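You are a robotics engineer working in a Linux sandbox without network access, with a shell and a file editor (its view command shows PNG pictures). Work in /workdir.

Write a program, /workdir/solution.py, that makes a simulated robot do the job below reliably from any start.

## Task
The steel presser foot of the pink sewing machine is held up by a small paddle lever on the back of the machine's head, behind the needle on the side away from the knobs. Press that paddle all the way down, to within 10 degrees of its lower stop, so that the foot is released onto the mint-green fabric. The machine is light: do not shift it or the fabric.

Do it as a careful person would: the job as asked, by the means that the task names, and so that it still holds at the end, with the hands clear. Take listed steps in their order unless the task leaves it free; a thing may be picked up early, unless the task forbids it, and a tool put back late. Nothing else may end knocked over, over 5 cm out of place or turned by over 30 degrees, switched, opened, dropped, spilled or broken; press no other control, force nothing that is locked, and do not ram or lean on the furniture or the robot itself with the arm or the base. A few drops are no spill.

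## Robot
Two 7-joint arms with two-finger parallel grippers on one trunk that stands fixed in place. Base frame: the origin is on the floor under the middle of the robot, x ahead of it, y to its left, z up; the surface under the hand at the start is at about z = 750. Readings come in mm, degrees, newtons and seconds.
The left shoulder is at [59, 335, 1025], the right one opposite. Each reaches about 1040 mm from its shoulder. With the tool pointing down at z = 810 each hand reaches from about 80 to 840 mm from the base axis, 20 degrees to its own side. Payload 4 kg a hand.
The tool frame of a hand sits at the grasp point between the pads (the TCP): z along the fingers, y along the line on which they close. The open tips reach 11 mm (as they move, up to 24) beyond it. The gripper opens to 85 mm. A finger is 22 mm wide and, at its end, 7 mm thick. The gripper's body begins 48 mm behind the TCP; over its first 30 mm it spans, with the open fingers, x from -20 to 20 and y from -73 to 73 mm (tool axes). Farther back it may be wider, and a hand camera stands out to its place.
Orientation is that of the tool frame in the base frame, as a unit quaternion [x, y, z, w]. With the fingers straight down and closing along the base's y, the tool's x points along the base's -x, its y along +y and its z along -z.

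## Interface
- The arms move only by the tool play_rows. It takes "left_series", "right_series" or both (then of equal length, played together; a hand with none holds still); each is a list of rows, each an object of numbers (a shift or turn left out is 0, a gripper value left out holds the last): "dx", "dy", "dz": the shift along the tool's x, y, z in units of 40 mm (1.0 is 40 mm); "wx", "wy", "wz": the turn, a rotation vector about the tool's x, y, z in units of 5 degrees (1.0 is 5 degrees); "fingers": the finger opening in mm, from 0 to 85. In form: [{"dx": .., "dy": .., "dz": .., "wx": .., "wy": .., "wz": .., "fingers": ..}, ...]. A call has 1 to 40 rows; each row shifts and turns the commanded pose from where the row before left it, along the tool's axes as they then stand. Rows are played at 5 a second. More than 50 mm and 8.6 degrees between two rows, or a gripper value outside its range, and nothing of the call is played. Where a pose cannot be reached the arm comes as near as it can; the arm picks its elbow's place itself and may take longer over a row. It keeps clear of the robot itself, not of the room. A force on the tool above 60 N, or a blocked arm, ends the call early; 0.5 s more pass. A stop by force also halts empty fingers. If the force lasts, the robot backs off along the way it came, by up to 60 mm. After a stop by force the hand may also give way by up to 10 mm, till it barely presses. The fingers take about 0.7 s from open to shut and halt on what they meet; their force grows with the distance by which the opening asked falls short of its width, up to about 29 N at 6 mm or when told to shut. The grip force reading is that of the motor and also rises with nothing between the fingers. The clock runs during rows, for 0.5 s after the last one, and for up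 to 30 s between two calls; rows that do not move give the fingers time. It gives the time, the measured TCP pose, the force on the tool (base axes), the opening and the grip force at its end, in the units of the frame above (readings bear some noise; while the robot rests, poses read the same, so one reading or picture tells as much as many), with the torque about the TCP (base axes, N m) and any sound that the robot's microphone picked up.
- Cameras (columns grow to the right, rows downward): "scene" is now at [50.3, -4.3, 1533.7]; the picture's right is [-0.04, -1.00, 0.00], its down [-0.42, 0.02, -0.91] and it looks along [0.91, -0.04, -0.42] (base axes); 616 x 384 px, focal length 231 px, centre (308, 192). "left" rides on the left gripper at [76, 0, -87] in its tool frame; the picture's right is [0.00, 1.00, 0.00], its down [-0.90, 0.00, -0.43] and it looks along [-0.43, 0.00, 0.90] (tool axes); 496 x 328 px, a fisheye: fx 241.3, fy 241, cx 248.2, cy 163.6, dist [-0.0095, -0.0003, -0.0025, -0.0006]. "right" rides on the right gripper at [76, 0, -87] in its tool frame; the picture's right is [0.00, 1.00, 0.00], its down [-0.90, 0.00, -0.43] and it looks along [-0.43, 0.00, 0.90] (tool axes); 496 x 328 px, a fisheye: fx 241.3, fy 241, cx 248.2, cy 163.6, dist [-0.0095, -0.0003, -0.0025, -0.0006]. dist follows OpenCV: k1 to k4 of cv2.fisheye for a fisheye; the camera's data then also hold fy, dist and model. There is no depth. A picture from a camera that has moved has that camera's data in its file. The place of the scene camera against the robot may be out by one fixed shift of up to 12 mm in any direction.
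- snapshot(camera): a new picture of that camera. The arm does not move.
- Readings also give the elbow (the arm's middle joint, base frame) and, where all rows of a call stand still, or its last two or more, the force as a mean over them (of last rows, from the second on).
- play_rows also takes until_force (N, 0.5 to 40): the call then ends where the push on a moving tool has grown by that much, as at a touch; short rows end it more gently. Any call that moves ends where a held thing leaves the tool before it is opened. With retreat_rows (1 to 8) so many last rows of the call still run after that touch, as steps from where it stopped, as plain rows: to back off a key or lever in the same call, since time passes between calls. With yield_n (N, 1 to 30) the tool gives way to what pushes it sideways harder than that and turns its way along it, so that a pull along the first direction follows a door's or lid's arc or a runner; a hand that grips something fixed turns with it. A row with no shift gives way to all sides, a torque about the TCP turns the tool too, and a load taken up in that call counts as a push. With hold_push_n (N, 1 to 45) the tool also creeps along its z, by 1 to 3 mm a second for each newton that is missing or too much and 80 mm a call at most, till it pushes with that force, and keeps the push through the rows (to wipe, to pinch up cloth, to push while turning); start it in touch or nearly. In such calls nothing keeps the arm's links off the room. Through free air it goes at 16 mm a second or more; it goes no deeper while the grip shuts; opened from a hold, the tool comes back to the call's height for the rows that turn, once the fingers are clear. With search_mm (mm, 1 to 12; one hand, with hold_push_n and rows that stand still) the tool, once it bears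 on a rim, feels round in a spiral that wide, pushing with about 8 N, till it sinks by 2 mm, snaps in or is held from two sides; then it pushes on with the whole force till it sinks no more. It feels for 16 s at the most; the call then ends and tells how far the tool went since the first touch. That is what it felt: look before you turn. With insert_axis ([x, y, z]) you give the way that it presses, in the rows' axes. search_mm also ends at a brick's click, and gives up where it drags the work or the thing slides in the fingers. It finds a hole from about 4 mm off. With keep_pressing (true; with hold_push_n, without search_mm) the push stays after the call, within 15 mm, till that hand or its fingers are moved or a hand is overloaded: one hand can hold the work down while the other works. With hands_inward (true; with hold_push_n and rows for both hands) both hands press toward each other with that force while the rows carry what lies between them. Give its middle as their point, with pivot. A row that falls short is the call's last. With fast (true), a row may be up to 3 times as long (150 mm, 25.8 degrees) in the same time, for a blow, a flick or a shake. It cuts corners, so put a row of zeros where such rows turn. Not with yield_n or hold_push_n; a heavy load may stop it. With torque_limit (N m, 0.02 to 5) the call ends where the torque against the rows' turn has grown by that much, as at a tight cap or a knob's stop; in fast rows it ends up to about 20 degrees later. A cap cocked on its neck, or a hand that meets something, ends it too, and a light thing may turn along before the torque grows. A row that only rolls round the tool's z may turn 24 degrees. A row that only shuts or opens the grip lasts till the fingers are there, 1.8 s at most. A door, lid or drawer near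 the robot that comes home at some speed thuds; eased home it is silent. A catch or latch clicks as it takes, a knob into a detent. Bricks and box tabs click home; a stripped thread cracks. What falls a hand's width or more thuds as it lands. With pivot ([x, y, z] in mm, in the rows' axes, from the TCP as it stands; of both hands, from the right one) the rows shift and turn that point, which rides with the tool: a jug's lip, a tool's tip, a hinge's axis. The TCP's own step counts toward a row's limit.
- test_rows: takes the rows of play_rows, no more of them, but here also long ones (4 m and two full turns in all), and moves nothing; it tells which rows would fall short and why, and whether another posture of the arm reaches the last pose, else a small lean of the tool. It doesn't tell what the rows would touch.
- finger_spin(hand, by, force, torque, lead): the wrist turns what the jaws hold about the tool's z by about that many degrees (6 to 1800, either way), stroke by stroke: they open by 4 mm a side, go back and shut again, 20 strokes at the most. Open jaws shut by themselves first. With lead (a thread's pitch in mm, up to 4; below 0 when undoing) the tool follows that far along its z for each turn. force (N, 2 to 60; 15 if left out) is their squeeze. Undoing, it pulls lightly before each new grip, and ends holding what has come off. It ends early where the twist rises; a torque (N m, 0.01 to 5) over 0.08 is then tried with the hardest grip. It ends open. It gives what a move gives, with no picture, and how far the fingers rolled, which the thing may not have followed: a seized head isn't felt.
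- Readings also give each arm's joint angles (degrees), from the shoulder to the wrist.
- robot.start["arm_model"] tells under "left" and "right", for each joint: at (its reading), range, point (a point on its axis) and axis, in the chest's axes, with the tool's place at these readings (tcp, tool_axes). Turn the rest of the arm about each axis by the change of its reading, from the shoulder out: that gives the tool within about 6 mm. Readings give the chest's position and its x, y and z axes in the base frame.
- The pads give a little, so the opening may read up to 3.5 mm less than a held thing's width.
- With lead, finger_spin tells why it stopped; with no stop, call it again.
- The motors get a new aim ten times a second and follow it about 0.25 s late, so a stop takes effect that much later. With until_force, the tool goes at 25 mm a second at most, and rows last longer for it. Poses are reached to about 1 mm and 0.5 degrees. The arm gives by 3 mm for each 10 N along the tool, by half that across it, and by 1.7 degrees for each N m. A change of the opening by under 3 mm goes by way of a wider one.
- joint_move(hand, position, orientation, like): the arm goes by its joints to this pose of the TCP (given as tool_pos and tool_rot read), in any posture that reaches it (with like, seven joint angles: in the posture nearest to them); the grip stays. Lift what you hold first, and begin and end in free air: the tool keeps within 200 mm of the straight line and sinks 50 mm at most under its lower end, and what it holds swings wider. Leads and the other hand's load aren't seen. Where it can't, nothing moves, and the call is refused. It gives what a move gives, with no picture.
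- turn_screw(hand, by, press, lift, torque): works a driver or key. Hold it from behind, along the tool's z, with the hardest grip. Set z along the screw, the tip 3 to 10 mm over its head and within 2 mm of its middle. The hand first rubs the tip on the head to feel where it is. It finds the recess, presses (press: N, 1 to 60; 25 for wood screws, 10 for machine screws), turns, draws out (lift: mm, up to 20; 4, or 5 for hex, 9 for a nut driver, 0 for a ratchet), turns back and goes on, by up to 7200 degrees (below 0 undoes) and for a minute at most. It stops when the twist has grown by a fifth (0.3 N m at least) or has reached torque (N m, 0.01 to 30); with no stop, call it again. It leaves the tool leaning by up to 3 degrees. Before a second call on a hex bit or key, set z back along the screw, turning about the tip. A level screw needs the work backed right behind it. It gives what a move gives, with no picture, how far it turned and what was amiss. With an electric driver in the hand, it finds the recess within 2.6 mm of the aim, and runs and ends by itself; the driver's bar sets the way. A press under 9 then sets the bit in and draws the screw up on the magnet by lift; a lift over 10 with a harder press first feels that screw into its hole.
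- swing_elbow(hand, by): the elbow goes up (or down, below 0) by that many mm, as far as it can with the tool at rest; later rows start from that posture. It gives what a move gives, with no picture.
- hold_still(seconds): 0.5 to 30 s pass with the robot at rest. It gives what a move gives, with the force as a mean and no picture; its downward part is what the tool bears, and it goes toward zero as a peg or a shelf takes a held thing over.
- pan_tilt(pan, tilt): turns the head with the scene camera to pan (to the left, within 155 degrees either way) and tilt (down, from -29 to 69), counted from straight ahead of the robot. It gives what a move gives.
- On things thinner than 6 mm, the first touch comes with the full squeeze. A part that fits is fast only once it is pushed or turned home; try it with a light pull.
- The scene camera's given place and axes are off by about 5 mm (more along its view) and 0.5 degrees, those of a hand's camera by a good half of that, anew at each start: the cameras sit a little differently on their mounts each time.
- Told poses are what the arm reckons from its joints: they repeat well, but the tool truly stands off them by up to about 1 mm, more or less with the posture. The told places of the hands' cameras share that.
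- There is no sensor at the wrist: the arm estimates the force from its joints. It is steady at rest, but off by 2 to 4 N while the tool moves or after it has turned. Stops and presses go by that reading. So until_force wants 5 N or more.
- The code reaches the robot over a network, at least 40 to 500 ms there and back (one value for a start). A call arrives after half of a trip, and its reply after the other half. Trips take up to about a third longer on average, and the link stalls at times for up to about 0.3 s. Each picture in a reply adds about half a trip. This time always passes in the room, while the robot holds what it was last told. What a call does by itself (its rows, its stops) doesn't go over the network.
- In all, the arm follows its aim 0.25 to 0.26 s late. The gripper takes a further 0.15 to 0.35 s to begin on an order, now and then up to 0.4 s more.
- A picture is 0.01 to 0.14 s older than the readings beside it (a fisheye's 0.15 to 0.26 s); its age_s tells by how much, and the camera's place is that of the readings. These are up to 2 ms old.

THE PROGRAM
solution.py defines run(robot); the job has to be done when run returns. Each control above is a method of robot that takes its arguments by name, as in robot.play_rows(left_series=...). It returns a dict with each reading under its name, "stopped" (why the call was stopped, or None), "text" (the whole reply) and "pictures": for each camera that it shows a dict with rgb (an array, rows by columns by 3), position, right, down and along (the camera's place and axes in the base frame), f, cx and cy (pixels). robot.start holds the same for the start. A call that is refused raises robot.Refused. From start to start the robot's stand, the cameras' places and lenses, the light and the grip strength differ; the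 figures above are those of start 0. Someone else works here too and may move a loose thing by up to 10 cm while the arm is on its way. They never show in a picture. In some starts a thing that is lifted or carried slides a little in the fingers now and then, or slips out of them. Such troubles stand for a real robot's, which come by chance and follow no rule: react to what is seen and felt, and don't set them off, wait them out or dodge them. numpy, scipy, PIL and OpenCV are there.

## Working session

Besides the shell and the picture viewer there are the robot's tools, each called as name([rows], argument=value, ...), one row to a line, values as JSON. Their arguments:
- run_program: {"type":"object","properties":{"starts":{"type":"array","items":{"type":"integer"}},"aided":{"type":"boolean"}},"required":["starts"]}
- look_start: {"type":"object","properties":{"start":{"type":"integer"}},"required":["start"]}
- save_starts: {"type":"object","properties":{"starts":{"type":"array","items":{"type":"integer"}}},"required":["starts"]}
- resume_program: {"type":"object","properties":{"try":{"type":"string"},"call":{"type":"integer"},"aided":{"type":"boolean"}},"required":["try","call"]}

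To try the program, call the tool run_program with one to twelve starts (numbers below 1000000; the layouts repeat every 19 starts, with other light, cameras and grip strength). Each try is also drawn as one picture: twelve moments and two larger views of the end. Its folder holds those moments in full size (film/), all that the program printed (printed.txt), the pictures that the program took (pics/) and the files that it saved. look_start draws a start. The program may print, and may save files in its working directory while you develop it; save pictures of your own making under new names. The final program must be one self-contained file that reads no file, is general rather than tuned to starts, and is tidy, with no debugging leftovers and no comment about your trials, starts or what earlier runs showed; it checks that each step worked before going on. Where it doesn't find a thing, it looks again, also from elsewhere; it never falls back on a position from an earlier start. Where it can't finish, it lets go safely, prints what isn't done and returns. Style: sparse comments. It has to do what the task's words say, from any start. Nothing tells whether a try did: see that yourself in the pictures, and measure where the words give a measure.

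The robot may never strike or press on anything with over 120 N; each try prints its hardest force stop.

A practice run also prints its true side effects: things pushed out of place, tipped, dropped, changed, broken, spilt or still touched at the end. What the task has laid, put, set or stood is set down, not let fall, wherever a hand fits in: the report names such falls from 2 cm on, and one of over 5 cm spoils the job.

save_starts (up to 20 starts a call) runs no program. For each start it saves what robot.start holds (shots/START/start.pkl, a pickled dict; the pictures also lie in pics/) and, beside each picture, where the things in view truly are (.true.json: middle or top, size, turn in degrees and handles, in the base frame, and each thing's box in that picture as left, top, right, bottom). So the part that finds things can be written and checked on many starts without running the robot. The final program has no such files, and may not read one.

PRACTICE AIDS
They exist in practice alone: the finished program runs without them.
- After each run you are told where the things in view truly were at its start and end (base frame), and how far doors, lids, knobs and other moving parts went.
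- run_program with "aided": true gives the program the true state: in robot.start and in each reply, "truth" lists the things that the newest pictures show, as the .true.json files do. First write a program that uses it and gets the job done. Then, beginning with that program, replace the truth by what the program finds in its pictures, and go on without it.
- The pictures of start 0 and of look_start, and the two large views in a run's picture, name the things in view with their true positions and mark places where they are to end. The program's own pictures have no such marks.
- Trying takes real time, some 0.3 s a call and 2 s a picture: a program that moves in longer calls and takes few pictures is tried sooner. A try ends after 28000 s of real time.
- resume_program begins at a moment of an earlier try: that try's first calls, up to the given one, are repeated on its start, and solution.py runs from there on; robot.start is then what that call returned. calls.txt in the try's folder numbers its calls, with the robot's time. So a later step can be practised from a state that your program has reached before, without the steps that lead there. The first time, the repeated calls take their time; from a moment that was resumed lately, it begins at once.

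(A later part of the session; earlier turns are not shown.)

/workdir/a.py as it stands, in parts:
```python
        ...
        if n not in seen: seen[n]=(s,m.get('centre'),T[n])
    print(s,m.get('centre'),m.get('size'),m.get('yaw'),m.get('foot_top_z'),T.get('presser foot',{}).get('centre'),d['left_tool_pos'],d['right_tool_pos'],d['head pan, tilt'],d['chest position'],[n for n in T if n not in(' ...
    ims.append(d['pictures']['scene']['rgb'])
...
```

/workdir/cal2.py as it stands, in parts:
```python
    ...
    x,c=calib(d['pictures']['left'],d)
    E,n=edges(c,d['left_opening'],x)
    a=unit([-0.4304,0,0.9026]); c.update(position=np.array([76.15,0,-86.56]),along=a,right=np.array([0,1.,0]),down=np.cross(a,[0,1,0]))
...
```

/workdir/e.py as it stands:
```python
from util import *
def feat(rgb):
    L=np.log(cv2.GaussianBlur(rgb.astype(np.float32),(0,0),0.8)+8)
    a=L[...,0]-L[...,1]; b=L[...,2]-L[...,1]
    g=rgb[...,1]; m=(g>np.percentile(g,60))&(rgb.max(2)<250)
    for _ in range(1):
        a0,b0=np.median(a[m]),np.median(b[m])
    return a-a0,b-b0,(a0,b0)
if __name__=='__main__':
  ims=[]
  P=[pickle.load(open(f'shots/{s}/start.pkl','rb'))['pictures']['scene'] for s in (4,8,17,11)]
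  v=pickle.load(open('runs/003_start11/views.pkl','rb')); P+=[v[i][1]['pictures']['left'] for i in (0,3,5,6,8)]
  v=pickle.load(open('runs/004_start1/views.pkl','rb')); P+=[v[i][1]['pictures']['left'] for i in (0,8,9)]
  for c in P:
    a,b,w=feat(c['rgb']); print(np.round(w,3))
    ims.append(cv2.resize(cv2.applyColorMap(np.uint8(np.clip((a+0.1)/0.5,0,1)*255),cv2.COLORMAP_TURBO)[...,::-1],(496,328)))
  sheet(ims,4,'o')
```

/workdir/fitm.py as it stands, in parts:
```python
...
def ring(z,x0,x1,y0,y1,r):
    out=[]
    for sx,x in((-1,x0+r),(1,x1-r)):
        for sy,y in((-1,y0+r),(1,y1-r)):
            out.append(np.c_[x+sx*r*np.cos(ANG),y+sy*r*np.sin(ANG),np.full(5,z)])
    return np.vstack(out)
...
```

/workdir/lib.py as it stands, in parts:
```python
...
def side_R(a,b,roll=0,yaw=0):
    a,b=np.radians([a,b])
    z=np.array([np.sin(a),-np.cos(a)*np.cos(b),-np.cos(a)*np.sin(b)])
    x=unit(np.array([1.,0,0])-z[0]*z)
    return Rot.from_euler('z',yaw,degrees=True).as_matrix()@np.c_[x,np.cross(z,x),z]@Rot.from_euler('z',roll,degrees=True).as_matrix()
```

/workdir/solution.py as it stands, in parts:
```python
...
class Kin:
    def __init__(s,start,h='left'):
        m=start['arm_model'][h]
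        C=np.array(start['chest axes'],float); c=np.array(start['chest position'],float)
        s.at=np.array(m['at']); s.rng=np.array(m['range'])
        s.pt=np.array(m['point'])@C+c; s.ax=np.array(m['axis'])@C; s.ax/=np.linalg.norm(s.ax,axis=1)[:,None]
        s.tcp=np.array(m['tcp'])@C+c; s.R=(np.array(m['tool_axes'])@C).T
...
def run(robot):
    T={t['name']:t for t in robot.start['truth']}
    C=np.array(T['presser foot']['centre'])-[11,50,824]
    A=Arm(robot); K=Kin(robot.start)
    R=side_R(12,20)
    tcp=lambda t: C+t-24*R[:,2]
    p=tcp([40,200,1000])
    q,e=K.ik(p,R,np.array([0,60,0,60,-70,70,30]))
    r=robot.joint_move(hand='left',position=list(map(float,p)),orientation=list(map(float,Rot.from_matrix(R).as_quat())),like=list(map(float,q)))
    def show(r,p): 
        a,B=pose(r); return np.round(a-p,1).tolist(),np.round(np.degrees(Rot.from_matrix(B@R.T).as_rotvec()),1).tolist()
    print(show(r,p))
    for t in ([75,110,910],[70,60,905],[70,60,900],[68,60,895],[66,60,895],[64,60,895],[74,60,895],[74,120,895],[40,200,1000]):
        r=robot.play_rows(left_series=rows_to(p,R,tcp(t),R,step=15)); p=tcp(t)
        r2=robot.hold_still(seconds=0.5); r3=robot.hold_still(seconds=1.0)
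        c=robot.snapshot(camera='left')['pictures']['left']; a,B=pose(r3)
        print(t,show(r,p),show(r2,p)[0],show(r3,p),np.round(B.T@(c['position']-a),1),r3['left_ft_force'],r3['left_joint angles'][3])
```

View /workdir/pics/o.png

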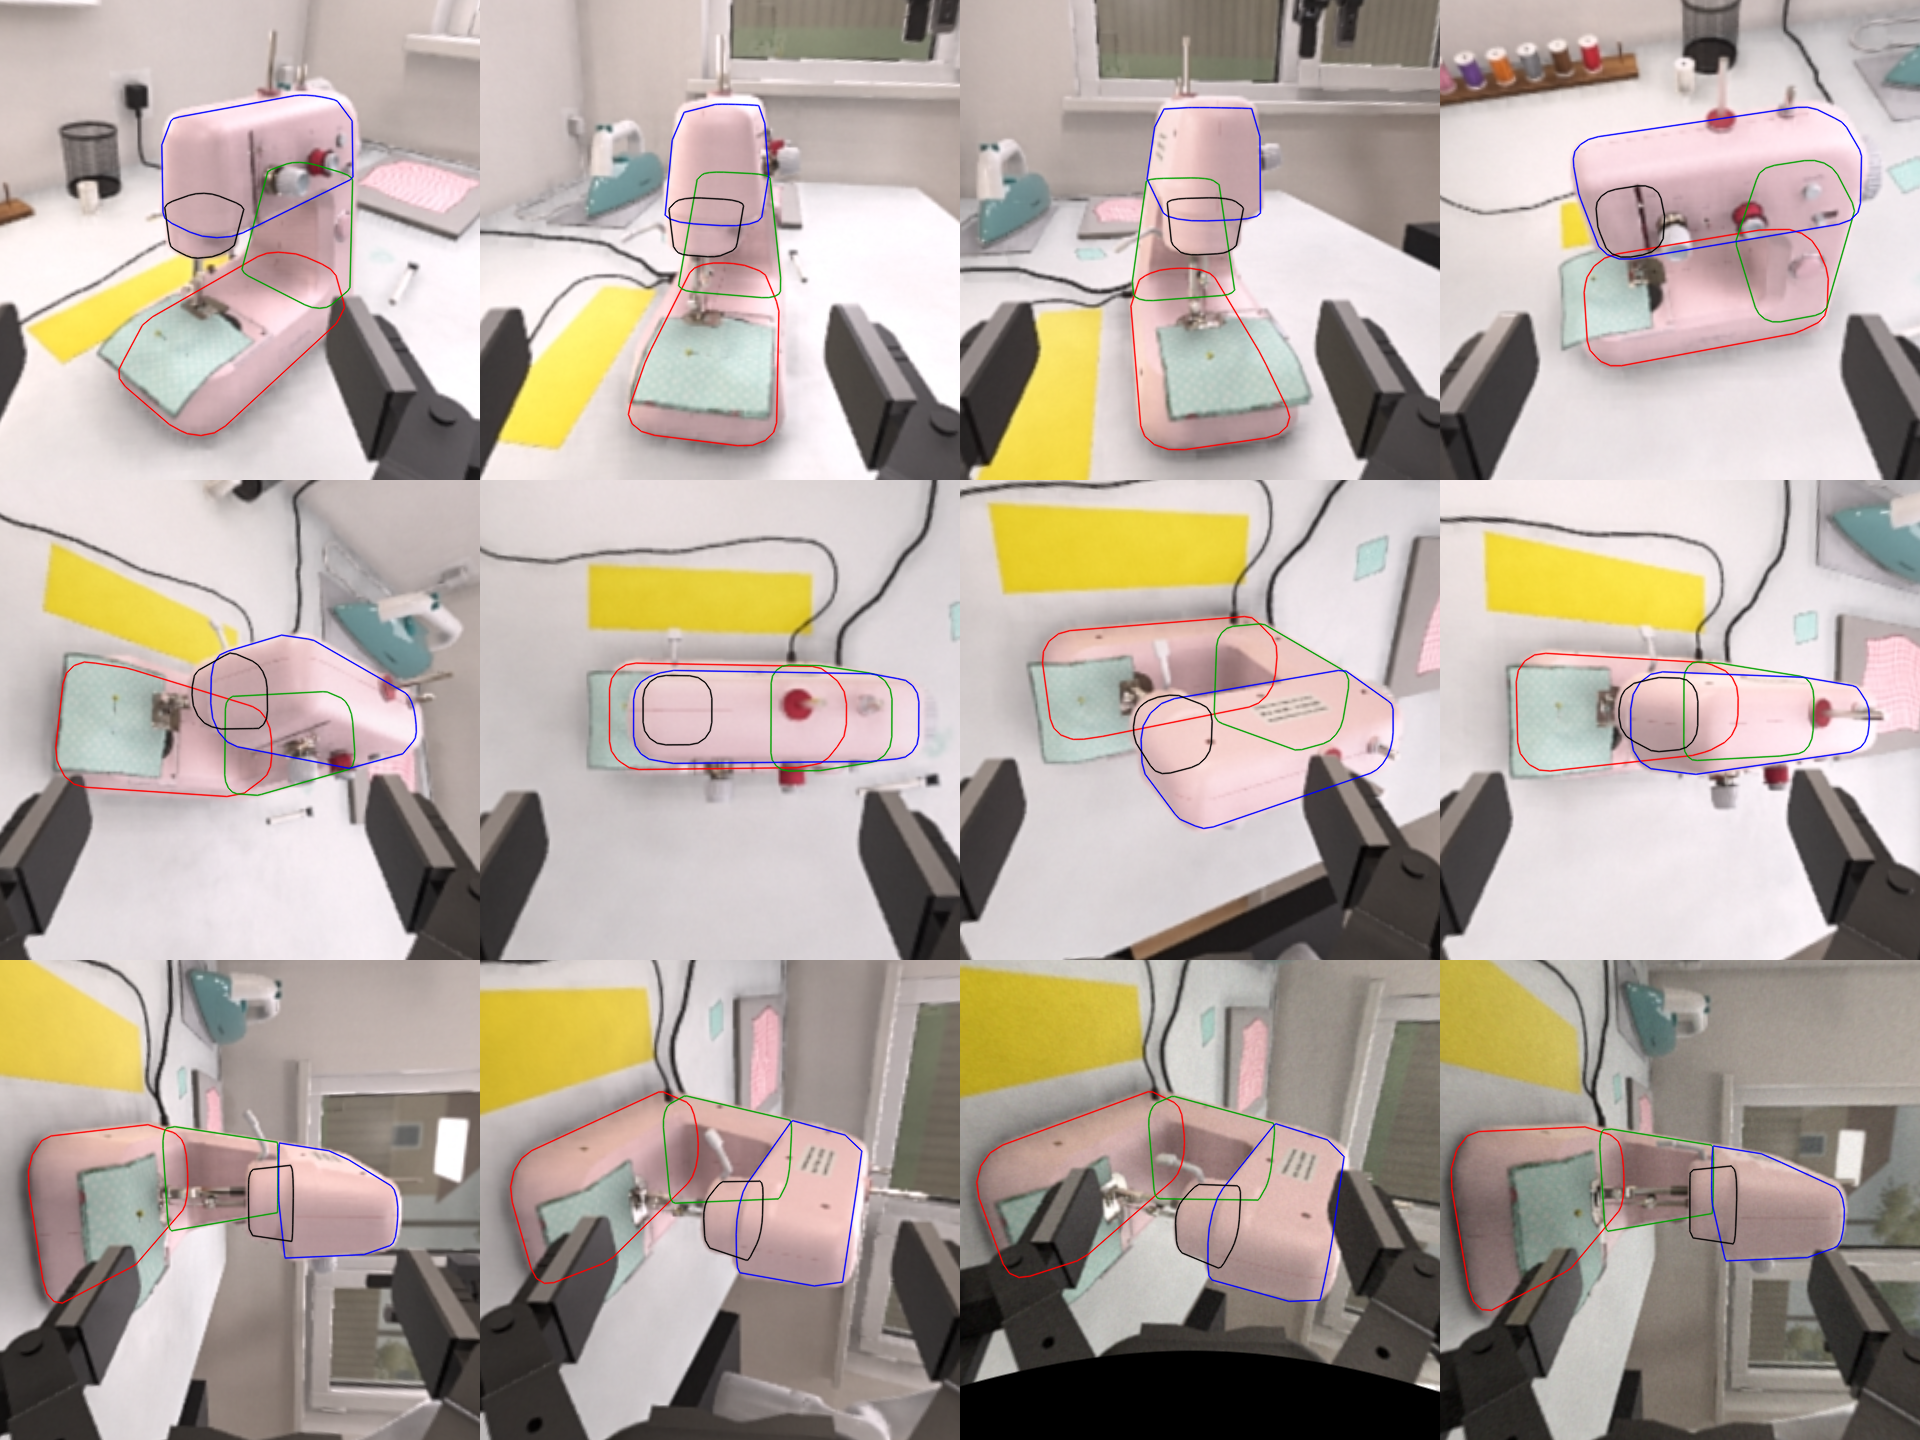

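```bash
cd /workdir; cat > clr.py <<'E'
from fitm import *
from scipy.spatial import ConvexHull
def link(a,b,r,w):
    out=[]
    for t in np.linspace(0,1,15):
        c=np.array(a)*(1-t)+np.array(b)*t
        for an in np.linspace(0,2*np.pi,12,endpoint=False):
            for x in(-w,0,w):
                for s in(1,-1): out.append((x,s*(c[0]+r*np.cos(an)),c[1]+r*np.sin(an)))
    return out
G=np.array(link((3.5,20.5),(3.5,-10),3.5,11)+link((9,17),(10,-15),4.5,8)+link((7,-22),(13,-79),6.5,19.5)+link((8,-22),(26,-29),6.5,13.5)+link((26,-29),(57,-62),6.5,13.5)+link((57,-62),(31,-85),7,13.5)+link((0,-85),(30,-85),15,20)+link((0,-110),(0,-200),20,38))
head=[np.vstack([ring(*m) for m in ([114,-12,31,22,69,14],[120,-15,35,20,73,17],[146,-15,35,20,73,17])]),np.vstack([ring(*m) for m in ([142,-37,38,-114,76,20],[212,-27,27,-114,76,16])])]
fab=[np.array([(x,y,z) for x in(-47,42) for y,z in((44,56),(100,56),(126,45),(126,0),(44,0))]),np.vstack([ring(*m) for m in ([0,-57,57,-114,114,25],[53,-50,50,-110,110,25])])]
def dist(P,parts): return min((P@(e:=ConvexHull(p).equations)[:,:3].T+e[:,3]).max(1).min() for p in parts)
for zc in (10,13):
 for zf in (98,):
  print('zc',zc,'zf',zf)
  for a in (4,8,12,16,20,25,30,40):
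    row=[]
    for b,roll in ((10,0),(15,0),(20,0),(25,0),(35,0),(8,15),(8,-15),(0,30),(0,-30)):
        R=side_R(a,b,roll); h=f=99
        for x,z in ((58,150),(58,117),(56,103),(48.5,zf)):
            P=(G-[-11,0,zc])@R.T+[x,53.5,z]; h=min(h,dist(P,head)); f=min(f,dist(P,fab))
        row.append(f'{h:5.1f}/{f:4.1f}')
    print(a,*row)
E
python3 clr.py
```

```text
zc 10 zf 98
4  13.7/ 5.4  12.1/12.7  10.4/17.4   9.3/22.4   6.5/26.3  12.1/10.9  15.5/ 1.6  12.2/14.4  14.5/-7.7
8  12.4/ 4.9  10.5/11.9   9.0/17.0   7.4/22.0   4.4/26.4  10.5/ 8.8  14.1/ 1.2  12.0/12.5  12.8/-10.2
12  11.0/ 3.9   8.8/11.0   7.1/16.0   5.4/21.6   2.2/26.6   9.6/ 5.5  12.7/ 0.6  10.0/10.6  10.7/-12.4
16   9.6/ 3.1   7.5/10.7   5.4/15.0   3.6/20.1  -0.3/26.8   7.8/ 4.3  10.7/-0.2   8.2/ 8.8   8.7/-13.1
20   8.2/ 2.2   6.1/ 8.8   3.5/14.6   1.4/19.5  -3.3/27.0   6.5/ 4.1   8.8/-1.8   6.4/ 5.8   6.6/-14.7
25   6.3/ 0.8   4.3/ 8.3   1.5/12.5  -1.1/18.1  -7.8/27.4   3.8/ 3.4   6.3/-3.5   3.4/ 2.6   3.8/-16.6
30   4.5/-0.8   2.4/ 6.2  -0.9/11.6  -3.9/16.3 -11.9/27.5   1.3/ 1.8   3.9/-5.5   0.8/-1.1   1.1/-18.5
40   0.6/-4.7  -1.8/ 2.1  -5.2/ 8.0  -9.0/12.3 -17.9/23.0  -4.0/-0.7  -0.6/-10.4  -4.7/-2.1  -3.3/-23.2
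zc 13 zf 98
4  15.7/ 7.1  13.4/14.6  11.9/19.5  10.6/24.5   7.4/28.0  13.5/11.5  16.8/ 3.8  12.3/14.4  14.5/-6.0
8  14.0/ 6.7  12.1/13.5  10.1/18.0   8.7/23.2   5.0/28.1  11.8/ 8.9  15.5/ 2.9  12.1/12.5  14.2/-9.2
12  12.4/ 6.2  10.7/12.8   8.4/17.7   6.5/22.8   2.7/28.3  10.7/ 6.0  14.1/ 2.1  11.5/11.5  12.3/-10.6
16  10.7/ 5.4   8.7/11.5   6.5/16.7   4.1/22.2   0.3/28.5   9.6/ 5.8  12.1/ 1.3  10.8/ 8.8  10.2/-11.9
20   9.3/ 3.8   7.0/11.1   5.1/15.5   2.2/20.7  -2.5/28.7   8.4/ 5.5  10.0/ 0.1   8.4/ 6.0   8.0/-12.6
25   7.3/ 2.3   5.1/ 9.0   2.6/14.8  -0.1/19.7  -6.7/28.9   6.0/ 4.9   7.4/-1.9   5.1/ 2.3   5.3/-14.8
30   5.3/ 0.6   3.2/ 8.1   0.4/12.5  -3.0/18.0 -10.6/29.0   3.6/ 4.0   4.7/-4.1   2.0/ 0.9   2.4/-17.3
40   1.3/-3.5  -0.7/ 3.5  -3.7/ 8.8  -7.6/14.1 -16.2/24.8  -2.1/ 0.5  -0.8/-9.2  -3.4/-1.2  -3.0/-22.3
```

```bash
cd /workdir; cat > sol.py <<'E'
"""Release the presser foot of the pink sewing machine by pressing its paddle down.

The machine rocks under a push too small to feel, so the stroke is set by sight.
Machine axes: x toward its back, y toward the needle end, z up; mm and degrees.
"""
import cv2
import numpy as np
from scipy.ndimage import map_coordinates
from scipy.optimize import least_squares, minimize
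from scipy.spatial.transform import Rotation

TABLE_Z = 750.0

# Convex parts of the body, each a stack of rounded rectangles (z, x0, x1, y0, y1, radius).
BODY_LAYERS = [
    [(1, -52, 55, -114, 108, 26), (48, -46, 48, -114, 104, 30)],
    [(32, -51, 53, -116, -49, 18), (140, -34, 36, -116, -52, 20)],
    [(142, -33, 35, -116, 74, 22), (195, -26, 27, -112, 75, 16), (210, -20, 20, -100, 72, 16)],
    [(117, -14, 29, 24, 71, 17), (146, -18, 31, 22, 71, 16)],
]
FABRIC_MIDDLE = np.array([-3.0, 85.0, 52.0])
PIVOT = np.array([37.0, 48.0, 127.0])

# The lever at its lower stop, from its pivot: bars (x0, z0, x1, z1, thickness, width).
LEVER_BARS = [(0, 0, 4.5, -3, 3, 4), (4.5, -3, 8, -20, 3, 4), (8, -20, 9.5, -31, 3, 10)]
SWEEP_MIDDLE = np.array([15.0, 0.0, -14.0])

# Spot on the side of the shut fingers (tool axes), and its way as seen from the pivot.
CONTACT = np.array([-11.0, 0.0, 11.0])
ABOVE = np.array([21.0, 5.0, 30.0])
STROKE = np.array([[21.0, 5.0, -8.0], [19.5, 5.0, -22.0], [17.0, 5.0, -28.0]])
AT_STOP = np.array([11.5, 5.0, -29.0])
MM_PER_DEGREE = 0.54
PRESS_DIP = 17.0
LEANS = (10.0, 14.0, 18.0, 22.0, 26.0)

AIM_ANGLE = 2.5
DONE_ANGLE = 6.0

# Camera places around the lever: (degrees behind the machine, degrees above, distance).
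OVERVIEW = (0.0, 40.0, 380.0)
CLOSE_VIEWS = (
    ((20.0, 42.0, 190.0), (20.0, 27.0, 185.0), (20.0, 12.0, 185.0)),
    ((15.0, 48.0, 220.0), (24.0, 32.0, 200.0), (16.0, 17.0, 210.0)),
)

CAMERA_IN_TOOL = np.array([76.0, 0.0, -87.0])
ELBOW_UP = [0.0, 55.0, 0.0, 60.0, -60.0, 70.0, 20.0]


class Failed(Exception):
    pass


def unit(v):
    return v / np.linalg.norm(v, axis=-1, keepdims=True)


def turn(axis, degrees):
    return Rotation.from_euler(axis, degrees, degrees=True).as_matrix()


def place(frame, points):
    """Base coordinates of points given in a frame (x, y, z, yaw)."""
    return points @ turn("z", frame[3]).T + frame[:3]


def rounded_rectangle(z, x0, x1, y0, y1, radius):
    arc = np.radians(np.linspace(0, 90, 5))
    return np.vstack([
        np.c_[x + sx * radius * (np.cos(arc) - 1), y + sy * radius * (np.sin(arc) - 1), [z] * 5]
        for sx, x in ((-1, x0), (1, x1)) for sy, y in ((-1, y0), (1, y1))])


def bar(x0, z0, x1, z1, thickness, width):
    across = unit(np.array([z0 - z1, 0.0, x1 - x0])) * thickness / 2
    return np.array([(x, y, z) + side * across for x, z in ((x0, z0), (x1, z1))
                     for y in (-width / 2, width / 2) for side in (-1, 1)])


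BODY = [np.vstack([rounded_rectangle(*layer) for layer in part]) for part in BODY_LAYERS]
LEVER = np.array([bar(*b) for b in LEVER_BARS])


def body_parts(machine):
    return [place(machine, part) for part in BODY]


def lever_parts(pivot, angle):
    return place(pivot, LEVER @ turn("y", -angle).T)


# Cameras

def distortion(theta, k):
    return 1 + k[0] * theta**2 + k[1] * theta**4 + k[2] * theta**6 + k[3] * theta**8


def project(cam, points):
    d = points - cam["position"]
    x, y, z = d @ cam["right"], d @ cam["down"], d @ cam["along"]
    if cam.get("model") == "fisheye":
        r = np.hypot(x, y) + 1e-9
        theta = np.arctan2(r, z)
        scale = theta * distortion(theta, cam["dist"]) / r
    else:
        scale = 1 / np.maximum(z, 1e-2)
    return np.stack([cam["cx"] + cam["f"] * x * scale,
                     cam["cy"] + cam.get("fy", cam["f"]) * y * scale], -1)


def sight_line(cam, pixel):
    x = (pixel[0] - cam["cx"]) / cam["f"]
    y = (pixel[1] - cam["cy"]) / cam.get("fy", cam["f"])
    z = 1.0
    if cam.get("model") == "fisheye":
        r = np.hypot(x, y) + 1e-9
        z = r / np.tan(r / distortion(r, cam["dist"]))
    return x * cam["right"] + y * cam["down"] + z * cam["along"]


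def colours(rgb):
    """Redness and blueness (log ratios to green) against the room's neutral tone."""
    level = np.log(cv2.GaussianBlur(rgb.astype(np.float32), (0, 0), 0.7) + 8)
    usable = (rgb[..., 1] > 90) & (rgb.max(2) < 250)
    ratios = level[..., 0] - level[..., 1], level[..., 2] - level[..., 1]
    return [r - np.median(r[usable] if usable.any() else r) for r in ratios]


class View:
    """A pinhole crop of a picture around a point, in which outlines are compared."""

    def __init__(self, picture, middle, half_width, size):
        offset = middle - picture["position"]
        along = unit(offset)
        right = unit(np.cross(picture["down"], along))
        down = np.cross(along, right)
        f = size / 2 * np.linalg.norm(offset) / half_width
        self.cam = dict(position=picture["position"], right=right, down=down, along=along,
                        f=f, cx=size / 2, cy=size / 2)
        grid = (np.arange(size) / size * 2 - 1) * half_width
        plane = middle + grid[None, :, None] * right + grid[:, None, None] * down
        self.pixels = project(picture, plane).astype(np.float32)
        self.evidence = self.weigh(picture["rgb"]).astype(np.float32)

    def crop(self, image):
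        return cv2.remap(image.astype(np.float32), self.pixels, None, cv2.INTER_LINEAR)

    def cover(self, parts):
        """Mean evidence (-1 to 1) inside the outline of convex parts, and its area."""
        mask = np.zeros(self.evidence.shape, np.uint8)
        for part in parts:
            corners = np.clip(project(self.cam, part), -2000, 2000)
            cv2.fillConvexPoly(mask, cv2.convexHull(np.int32(corners * 16 + 0.5)), 1, shift=4)
        return cv2.mean(self.evidence, mask)[0], cv2.countNonZero(mask)


class BodyView(View):
    def weigh(self, rgb):
        """Pink counts for the body; fabric, fingers and glare may hide it."""
        red, blue = colours(rgb)
        evidence = np.clip((red + 0.4 * np.minimum(blue, 0) - 0.075) / 0.04, -1, 1)
        dark = cv2.erode(rgb.max(2), np.ones((3, 3))) < 70
        evidence[dark | (red < -0.1)] = 0
        evidence[(rgb[..., 0] > 250) & (evidence < 0)] = 0
        return self.crop(evidence)


class LeverView(View):
    def weigh(self, rgb):
        """Anything narrow and colourless in front of pink counts for the lever."""
        red = self.crop(colours(rgb)[0])
        disc = cv2.getStructuringElement(cv2.MORPH_ELLIPSE, (len(red) // 6 | 1,) * 2)
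        behind = cv2.morphologyEx(cv2.GaussianBlur(red, (0, 0), 3), cv2.MORPH_CLOSE, disc)
        return np.clip(2 * (behind - red) / np.maximum(0.8 * behind, 0.1) - 1, -1, 1)


def support(views, parts):
    return sum(np.prod(view.cover(parts)) for view in views)


def worst_cover(views, parts):
    return min(view.cover(parts)[0] for view in views)


def climb(score, start, steps):
    best = np.array(start, float)
    for scale in (1.0, -0.5, 0.25):
        simplex = np.vstack([best, best + scale * np.diag(steps)])
        best = minimize(lambda x: -score(x), best, method="Nelder-Mead", options=dict(
            initial_simplex=simplex, xatol=0.05, fatol=1.0, maxfev=200)).x
    return best


def fit_machine(pictures, guesses):
    """The machine's frame that fits the pictures best near these guesses, and how well."""
    middle = np.mean(guesses, 0)[:3] + (0, 0, 100)
    views = [BodyView(picture, middle, 280.0, 400) for picture in pictures]

    def score(frame):
        return support(views, body_parts(frame)) - 2 * (frame[2] - TABLE_Z) ** 2

    machine = climb(score, max(guesses, key=score), (10, 10, 4, 5))
    return machine, worst_cover(views, body_parts(machine))


def spot_machine(picture):
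    """Try the body's outline around each mint patch of the picture."""
    red, _ = colours(picture["rgb"])
    mint = np.uint8((red < -0.1) & (picture["rgb"][..., 1] > 70))
    mint = cv2.morphologyEx(mint, cv2.MORPH_OPEN, np.ones((3, 3)))
    _, _, stats, middles = cv2.connectedComponentsWithStats(mint)
    best, best_cover = None, 0.35
    for patch in 1 + np.argsort(-stats[1:, cv2.CC_STAT_AREA])[:8]:
        line = sight_line(picture, middles[patch])
        if line[2] > -0.2:
            continue
        drop = TABLE_Z + FABRIC_MIDDLE[2] - picture["position"][2]
        fabric = picture["position"] + line * drop / line[2]
        machine, cover = fit_machine([picture], [
            np.r_[fabric - turn("z", yaw) @ FABRIC_MIDDLE, yaw] for yaw in range(-180, 180, 10)])
        if cover > best_cover:
            best, best_cover = machine, cover
    return best


def fit_lever(pictures, machine):
    """The pivot's frame, the lever's angle above its lower stop, and how well they fit."""
    views = [LeverView(picture, place(machine, PIVOT + SWEEP_MIDDLE), 45.0, 360)
             for picture in pictures]

    def score(x):
        return support(views, lever_parts(np.r_[x[:3], machine[3]], x[3]))

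    shifts = (-6, -3, 0, 3, 6)
    guesses = [np.r_[place(machine, PIVOT + (dx, 0, dz)), angle]
               for dx in shifts for dz in shifts for angle in range(0, 76, 5)]
    *position, angle = climb(score, max(guesses, key=score), (2, 4, 2, 5))
    pivot = np.r_[position, machine[3]]
    return pivot, angle, worst_cover(views, lever_parts(pivot, angle))


def pad_outline():
    """Points on the open pads' outline (tool axes), with its direction and its outer side."""
    half, inner, outer, tip = 9.6, 42.2, 50.2, 11.0
    edges = [((half, inner + 1.5, tip), (half, outer - 1.5, tip), (0, 0, 1), 8),
             ((half - 3, inner, tip), (4 - half, inner, tip), (0, -1, 1), 10),
             ((-half, inner, tip - 5), (-half, inner, tip - 30), (0, -1, 0), 12),
             ((half, outer, tip - 2.5), (half, outer, tip - 5.5), (0, 1, 0), 5)]
    rows = np.array([(point, unit(np.subtract(b, a)), outward) for a, b, outward, count in edges
                     for point in np.linspace(a, b, count)])
    return np.vstack([rows, rows * (1, -1, 1)]).transpose(1, 0, 2)


def mount_shift(picture, rot):
    """How far the hand camera sits from its told place (tool axes), by the open pads."""
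    cam = dict(picture, position=CAMERA_IN_TOOL,
               **{axis: picture[axis] @ rot for axis in ("right", "down", "along")})
    grey = cv2.GaussianBlur(picture["rgb"].mean(2), (0, 0), 0.7)
    points, tangents, outward = pad_outline()
    pixels = project(cam, points)
    normals = unit(project(cam, points + tangents) - pixels)[:, ::-1] * (1, -1)
    normals *= np.sign(((project(cam, points + outward) - pixels) * normals).sum(1))[:, None]

    def sample(at):
        return map_coordinates(grey, [at[..., 1], at[..., 0]], order=1) + 20

    shifts = np.mgrid[-10:11, -10:11, -14:15].reshape(3, -1).T.astype(float)
    trials = project(cam, points - shifts[:, None])
    contrast = np.log(sample(trials + 2.5 * normals) / sample(trials - 2.5 * normals)).mean(1)
    shift = shifts[contrast.argmax()]
    steps = np.arange(-3, 3.01, 0.25)
    for _ in range(3):
        pixels = project(cam, points - shift)
        profile = sample(pixels[:, None] + steps[:, None] * normals[:, None])
        rise = np.maximum(np.diff(profile), 0) ** 2 + 1e-6
        edge = pixels + (rise @ (steps[1:] - 0.125) / rise.sum(1))[:, None] * normals
        fit = least_squares(lambda s: ((project(cam, points - s) - edge) * normals).sum(1),
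                            shift, loss="cauchy", f_scale=0.3)
        shift = fit.x
    return shift if contrast.max() > 0.35 and np.median(abs(fit.fun)) < 0.4 else None


# The arm

class Hand:
    """The left hand, with the pose that it was last told to take."""

    def __init__(self, robot):
        self.robot = robot
        start = robot.start
        model = start["arm_model"]["left"]
        joints = np.array(model["point"])
        self.shoulder = joints[1] @ np.array(start["chest axes"]) + start["chest position"]
        self.reach = 0.975 * np.linalg.norm(np.diff(joints[[1, 3, 5]], axis=0), axis=1).sum()
        self.length = np.linalg.norm(model["tcp"] - joints[5])
        self.mount_shifts = []
        self.pos, self.rot = self.measured(start)

    @staticmethod
    def measured(reply):
        return (np.array(reply["left_tool_pos"], float),
                Rotation.from_quat(reply["left_tool_rot"]).as_matrix())

    def reaches(self, pos, rot):
        return np.linalg.norm(pos - self.length * rot[:, 2] - self.shoulder) < self.reach

    def arrived(self, reply, pos, rot):
        self.pos, self.rot = self.measured(reply)
        if reply["stopped"] or np.linalg.norm(self.pos - pos) > 4:
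            print("The hand fell short:", reply["stopped"] or "pose not reached")
            return False
        self.pos, self.rot = pos, rot
        return True

    def swing(self, pos, rot):
        reply = self.robot.joint_move(hand="left", position=pos.tolist(), like=ELBOW_UP,
                                      orientation=Rotation.from_matrix(rot).as_quat().tolist())
        return self.arrived(reply, pos, rot)

    def move(self, poses, step=20.0, fingers=None, **options):
        """Go through the poses on straight lines and settle; tells whether it got there."""
        pos, rot, rows = self.pos, self.rot, []
        for next_pos, next_rot in poses:
            spin = Rotation.from_matrix(rot.T @ next_rot).as_rotvec(degrees=True)
            count = int(max(np.linalg.norm(next_pos - pos) / step, np.linalg.norm(spin) / 5)) + 1
            for i in range(count):
                axes = rot @ Rotation.from_rotvec(spin * i / count, degrees=True).as_matrix()
                row = np.r_[(next_pos - pos) @ axes / 40, spin / 5] / count
                rows.append(dict(zip(("dx", "dy", "dz", "wx", "wy", "wz"), row.tolist())))
            pos, rot = next_pos, next_rot
        rows += [{"dx": 0.0}] * 3 if fingers is None else [{"fingers": fingers}] * 5
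        for first in range(0, len(rows), 40):
            reply = self.robot.play_rows(left_series=rows[first:first + 40], **options)
            if reply["stopped"]:
                break
        gripped = fingers is None or abs(reply["left_opening"] - fingers) < 3
        return self.arrived(reply, pos, rot) and gripped

    def look(self, calibrate=False):
        picture = self.robot.snapshot(camera="left")["pictures"]["left"]
        shift = mount_shift(picture, self.rot) if calibrate else None
        if shift is not None:
            self.mount_shifts.append(shift)
        if not self.mount_shifts:
            return picture
        return dict(picture, position=picture["position"] + self.rot @ np.median(self.mount_shifts, 0))


def side_axes(yaw, lean, dip):
    """Fingers pointing along the machine from its needle end, the camera behind its back."""
    level = np.array([[1.0, 0, 0], [0, 0, -1], [0, 1, 0]])
    return turn("z", yaw) @ turn("x", dip) @ turn("z", lean) @ level


def reachable_poses(hand, frame, points, tool_point, dip):
    """Poses that put a point of the tool on these points, leaning no more than needed."""
    for lean in LEANS:
        rot = side_axes(frame[3], lean, dip)
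        poses = [(place(frame, point) - rot @ tool_point, rot) for point in points]
        if all(hand.reaches(*pose) for pose in poses):
            return poses
    raise Failed("the back of the machine is out of reach")


def view_pose(hand, machine, behind, above, distance):
    eye = PIVOT + SWEEP_MIDDLE + turn("x", above) @ turn("z", -behind) @ (0, distance, 0)
    return reachable_poses(hand, machine, [eye], CAMERA_IN_TOOL, above)[0]
E
cat > dev1.py <<'E'

import pickle
def run(robot):
    rec=dict(start=robot.start,sets=[])
    hand=Hand(robot)
    robot.pan_tilt(pan=0,tilt=42)
    r=robot.snapshot(camera='scene'); rec['scene']=r['pictures']['scene']
    T={t['name']:t for t in r['truth']+robot.start['truth']}
    C=np.array(T['handwheel']['centre'])-[2,-122,158] if 'handwheel' in T else np.array(T['sewing machine']['centre'])-[0,0,129]
    m=np.r_[C,0]; rec['m']=m
    def snap():
        r=robot.snapshot(camera='left'); T={t['name']:t for t in r['truth']}
        return dict(pic=r['pictures']['left'],rot=hand.rot,pos=hand.pos,lever=T.get('presser foot lever'))
    rec['first']=snap()
    hand.swing(*view_pose(hand,m,*OVERVIEW)); hand.move([]); rec['over']=snap()
    pv=np.r_[place(m,PIVOT),0]; msg=[]
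    for aim in (None,12,3):
        if aim is not None:
            end=AT_STOP+[aim*MM_PER_DEGREE,0,0]
            pts=[ABOVE+[0,60,20],ABOVE,*[np.maximum(s,[end[0],-99,-99]) for s in STROKE],end,end+[7,0,0],[21,70,-9]]
            P=reachable_poses(hand,pv,np.array(pts),CONTACT,PRESS_DIP)
            hand.move(P[:1],fingers=0); hand.move(P[1:2],step=5,until_force=10); rec['hover%d'%aim]=snap()
            hand.move(P[2:5],step=4,until_force=10); hand.move(P[5:6],step=1,until_force=10)
            r=robot.hold_still(seconds=0.5); msg.append((np.round(r['left_tool_pos']-P[5][0],1).tolist(),[t['centre'] for t in r['truth'] if t['name']=='sewing machine']))
            hand.move(P[6:],step=5,fingers=85)
        S=[]
        for v in CLOSE_VIEWS[0]:
            hand.move([view_pose(hand,m,*v)]); S.append(snap())
        rec['sets'].append(S); msg.append([s['lever']['now'] for s in S if s['lever']][:1])
    print(msg)
    pickle.dump(rec,open('rec.pkl','wb'))
E
cat sol.py dev1.py > solution.py
cat > t1.py <<'E'
from sol import *
import pickle,json,time,lib
print(np.abs(side_axes(0,12,20)-lib.side_R(12,20)).max())
np.set_printoptions(suppress=True,precision=1)
for s in range(39):
    d=pickle.load(open(f'shots/{s}/start.pkl','rb'))
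    T={x['name']:x for x in json.load(open(f'shots/{s}/pics/000_scene.true.json'))['things']}
    C=np.array(T['handwheel']['centre'])-[2,-122,158] if 'handwheel' in T else np.array(T['sewing machine']['centre'])-[0,0,129]
    t=time.time(); m=spot_machine(d['pictures']['scene']); t=time.time()-t
    print(s,C,None if m is None else (m-np.r_[C,0],round(fit_machine([d['pictures']['scene']],[m])[1],2)),round(t,1),mount_shift(d['pictures']['left'],Hand.measured(d)[1]))
E
python3 t1.py
```

```text
2.220446049250313e-16
0 [764. -21. 750.] (array([ -93. , -438.4,   -4.3,  -89. ]), 0.08) 0.5 [ 0.3  1.9 -3.7]
1 [714. -21. 750.] (array([-149.7, -390. ,   -0.2, -111.9]), -0.02) 0.7 [2.4 0.6 1.8]
2 [764. -71. 750.] None 0.8 [ 1.5  1.7 -0.7]
3 [764. -21. 750.] (array([-191.1,  259.7,    0.6,  -76.5]), 0.0) 0.6 [1.5 1.9 3.5]
4 [714. -21. 750.] None 0.6 [-0.5 -1.7  0.8]
5 [764. -71. 750.] None 0.7 [ 0.5  0.7 -1.1]
6 [764. -21. 750.] None 0.6 [-3.   2.3  3.2]
7 [714. -21. 750.] (array([-132.9, -388.7,    1.1,  -51.1]), 0.08) 0.6 [-1.2  1.  -0.1]
8 [764. -71. 750.] (array([-163.7, -378.3,    1.9,  -90.3]), -0.01) 0.8 [-2.7 -2.8 -1. ]
9 [764. -21. 750.] None 0.4 [ 2.7 -0.2 -3.9]
10 [714. -21. 750.] None 0.6 [-0.5 -2.4 -5.4]
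11 [664. -71. 750.] (array([-133.2, -383.4,    0.4, -135.3]), -0.23) 0.5 [ 1.7  2.5 -1.3]
12 [764. -21. 750.] (array([-135. , -388.3,    0.4,  -47.8]), 0.06) 0.7 [ 2.9 -0.2  4.9]
13 [714. -21. 750.] (array([12.4,  0.2, -4.1, -0.5]), 0.38) 0.7 [-2.7 -0.3  2.4]
14 [764. -71. 750.] (array([-147.9, -377.4,    1.9,  -55.4]), 0.03) 0.4 [ 1.5  2.9 -1.2]
15 [764. -71. 750.] None 0.7 [-0.7 -1.3 -3.9]
16 [664. -71. 750.] (array([  15.8,  -13.5,   -2.4, -179.9]), 0.36) 0.4 [2.2 2.  2.9]
17 [764. -71. 750.] (array([-183.3,  259.8,    0.2,  -75.1]), -0.12) 0.8 [ 0.8 -0.5 -2.3]
18 [664. -71. 750.] None 0.5 [0.4 0.7 0.5]
19 [764. -21. 750.] (array([-179.2, -406.2,    1.4,  -75.6]), -0.15) 0.8 [-1.2 -0.1  4.7]
20 [714. -21. 750.] (array([-126.6, -385.8,   -0.8,  -55.7]), 0.12) 0.8 [1.5 0.6 1.3]
21 [764. -71. 750.] (array([17.3,  8.8, -2.4, -0.8]), 0.36) 0.7 [1.2 1.4 1.6]
22 [764. -21. 750.] (array([20.9, -0.9, -3.3,  0.1]), 0.39) 0.6 [0.4 0.5 4.9]
23 [714. -21. 750.] (array([14.8, -0.6,  0. ,  0.1]), 0.38) 0.7 [ 0.8 -2.3 -1.7]
24 [764. -71. 750.] (array([-188.1,  269.4,    0. ,  -65. ]), -0.07) 0.6 [1.7 1.1 0.3]
25 [764. -21. 750.] (array([-128.9, -406.3,    2.2,  -64.1]), 0.1) 0.7 [ 4.2 -0.5 -1.8]
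26 [714. -21. 750.] (array([-175.8, -405.2,    1.3,  -84.7]), -0.18) 0.6 [ 2.5  4.1 -2.1]
27 [764. -71. 750.] (array([-165.6, -385.9,    2.5,  -70.8]), -0.14) 0.6 [ 0.1 -0.5  7.7]
28 [764. -21. 750.] (array([-127.2, -388.7,   -0.9,  -49.6]), 0.01) 0.6 [2.2 0.8 3.4]
29 [714. -21. 750.] (array([-127.8, -393.8,   -1.5,  -58.1]), -0.0) 0.7 [1.4 0.3 1.9]
30 [664. -71. 750.] (array([-111.9, -391.5,    2.4,  -70.2]), -0.08) 0.5 [-2.8  0.5  4.3]
31 [764. -21. 750.] (array([ 9.8,  6.2, -2.4, -1.2]), 0.42) 0.5 [-0.3 -0.7 -2. ]
32 [714. -21. 750.] (array([-115.2, -426.6,    0.1,  -82.3]), 0.06) 0.5 [ 0.  -1.4 -1. ]
33 [764. -71. 750.] (array([-192.7, -402.6,    2.1,  -93.6]), -0.24) 0.8 [-2.3  0.6  6.2]
34 [764. -71. 750.] None 0.6 [-0.9  0.2 -1.8]
35 [664. -71. 750.] (array([  21.3,  -13.9,   -2.1, -180.9]), 0.43) 0.6 [ 0.7 -0.7 -2.6]
36 [764. -71. 750.] (array([16.7,  4. , -0.6, -0. ]), 0.38) 0.6 [-1.7  0.1  3.9]
37 [664. -71. 750.] (array([  19.4,   -4.2,   -1.1, -180.2]), 0.37) 0.7 [-0.   2.8  8.3]
38 [764. -21. 750.] (array([ 15.6, -30.9,  -3.8, 181.5]), 0.37) 0.7 [ 0.1 -3.3  5.5]
```

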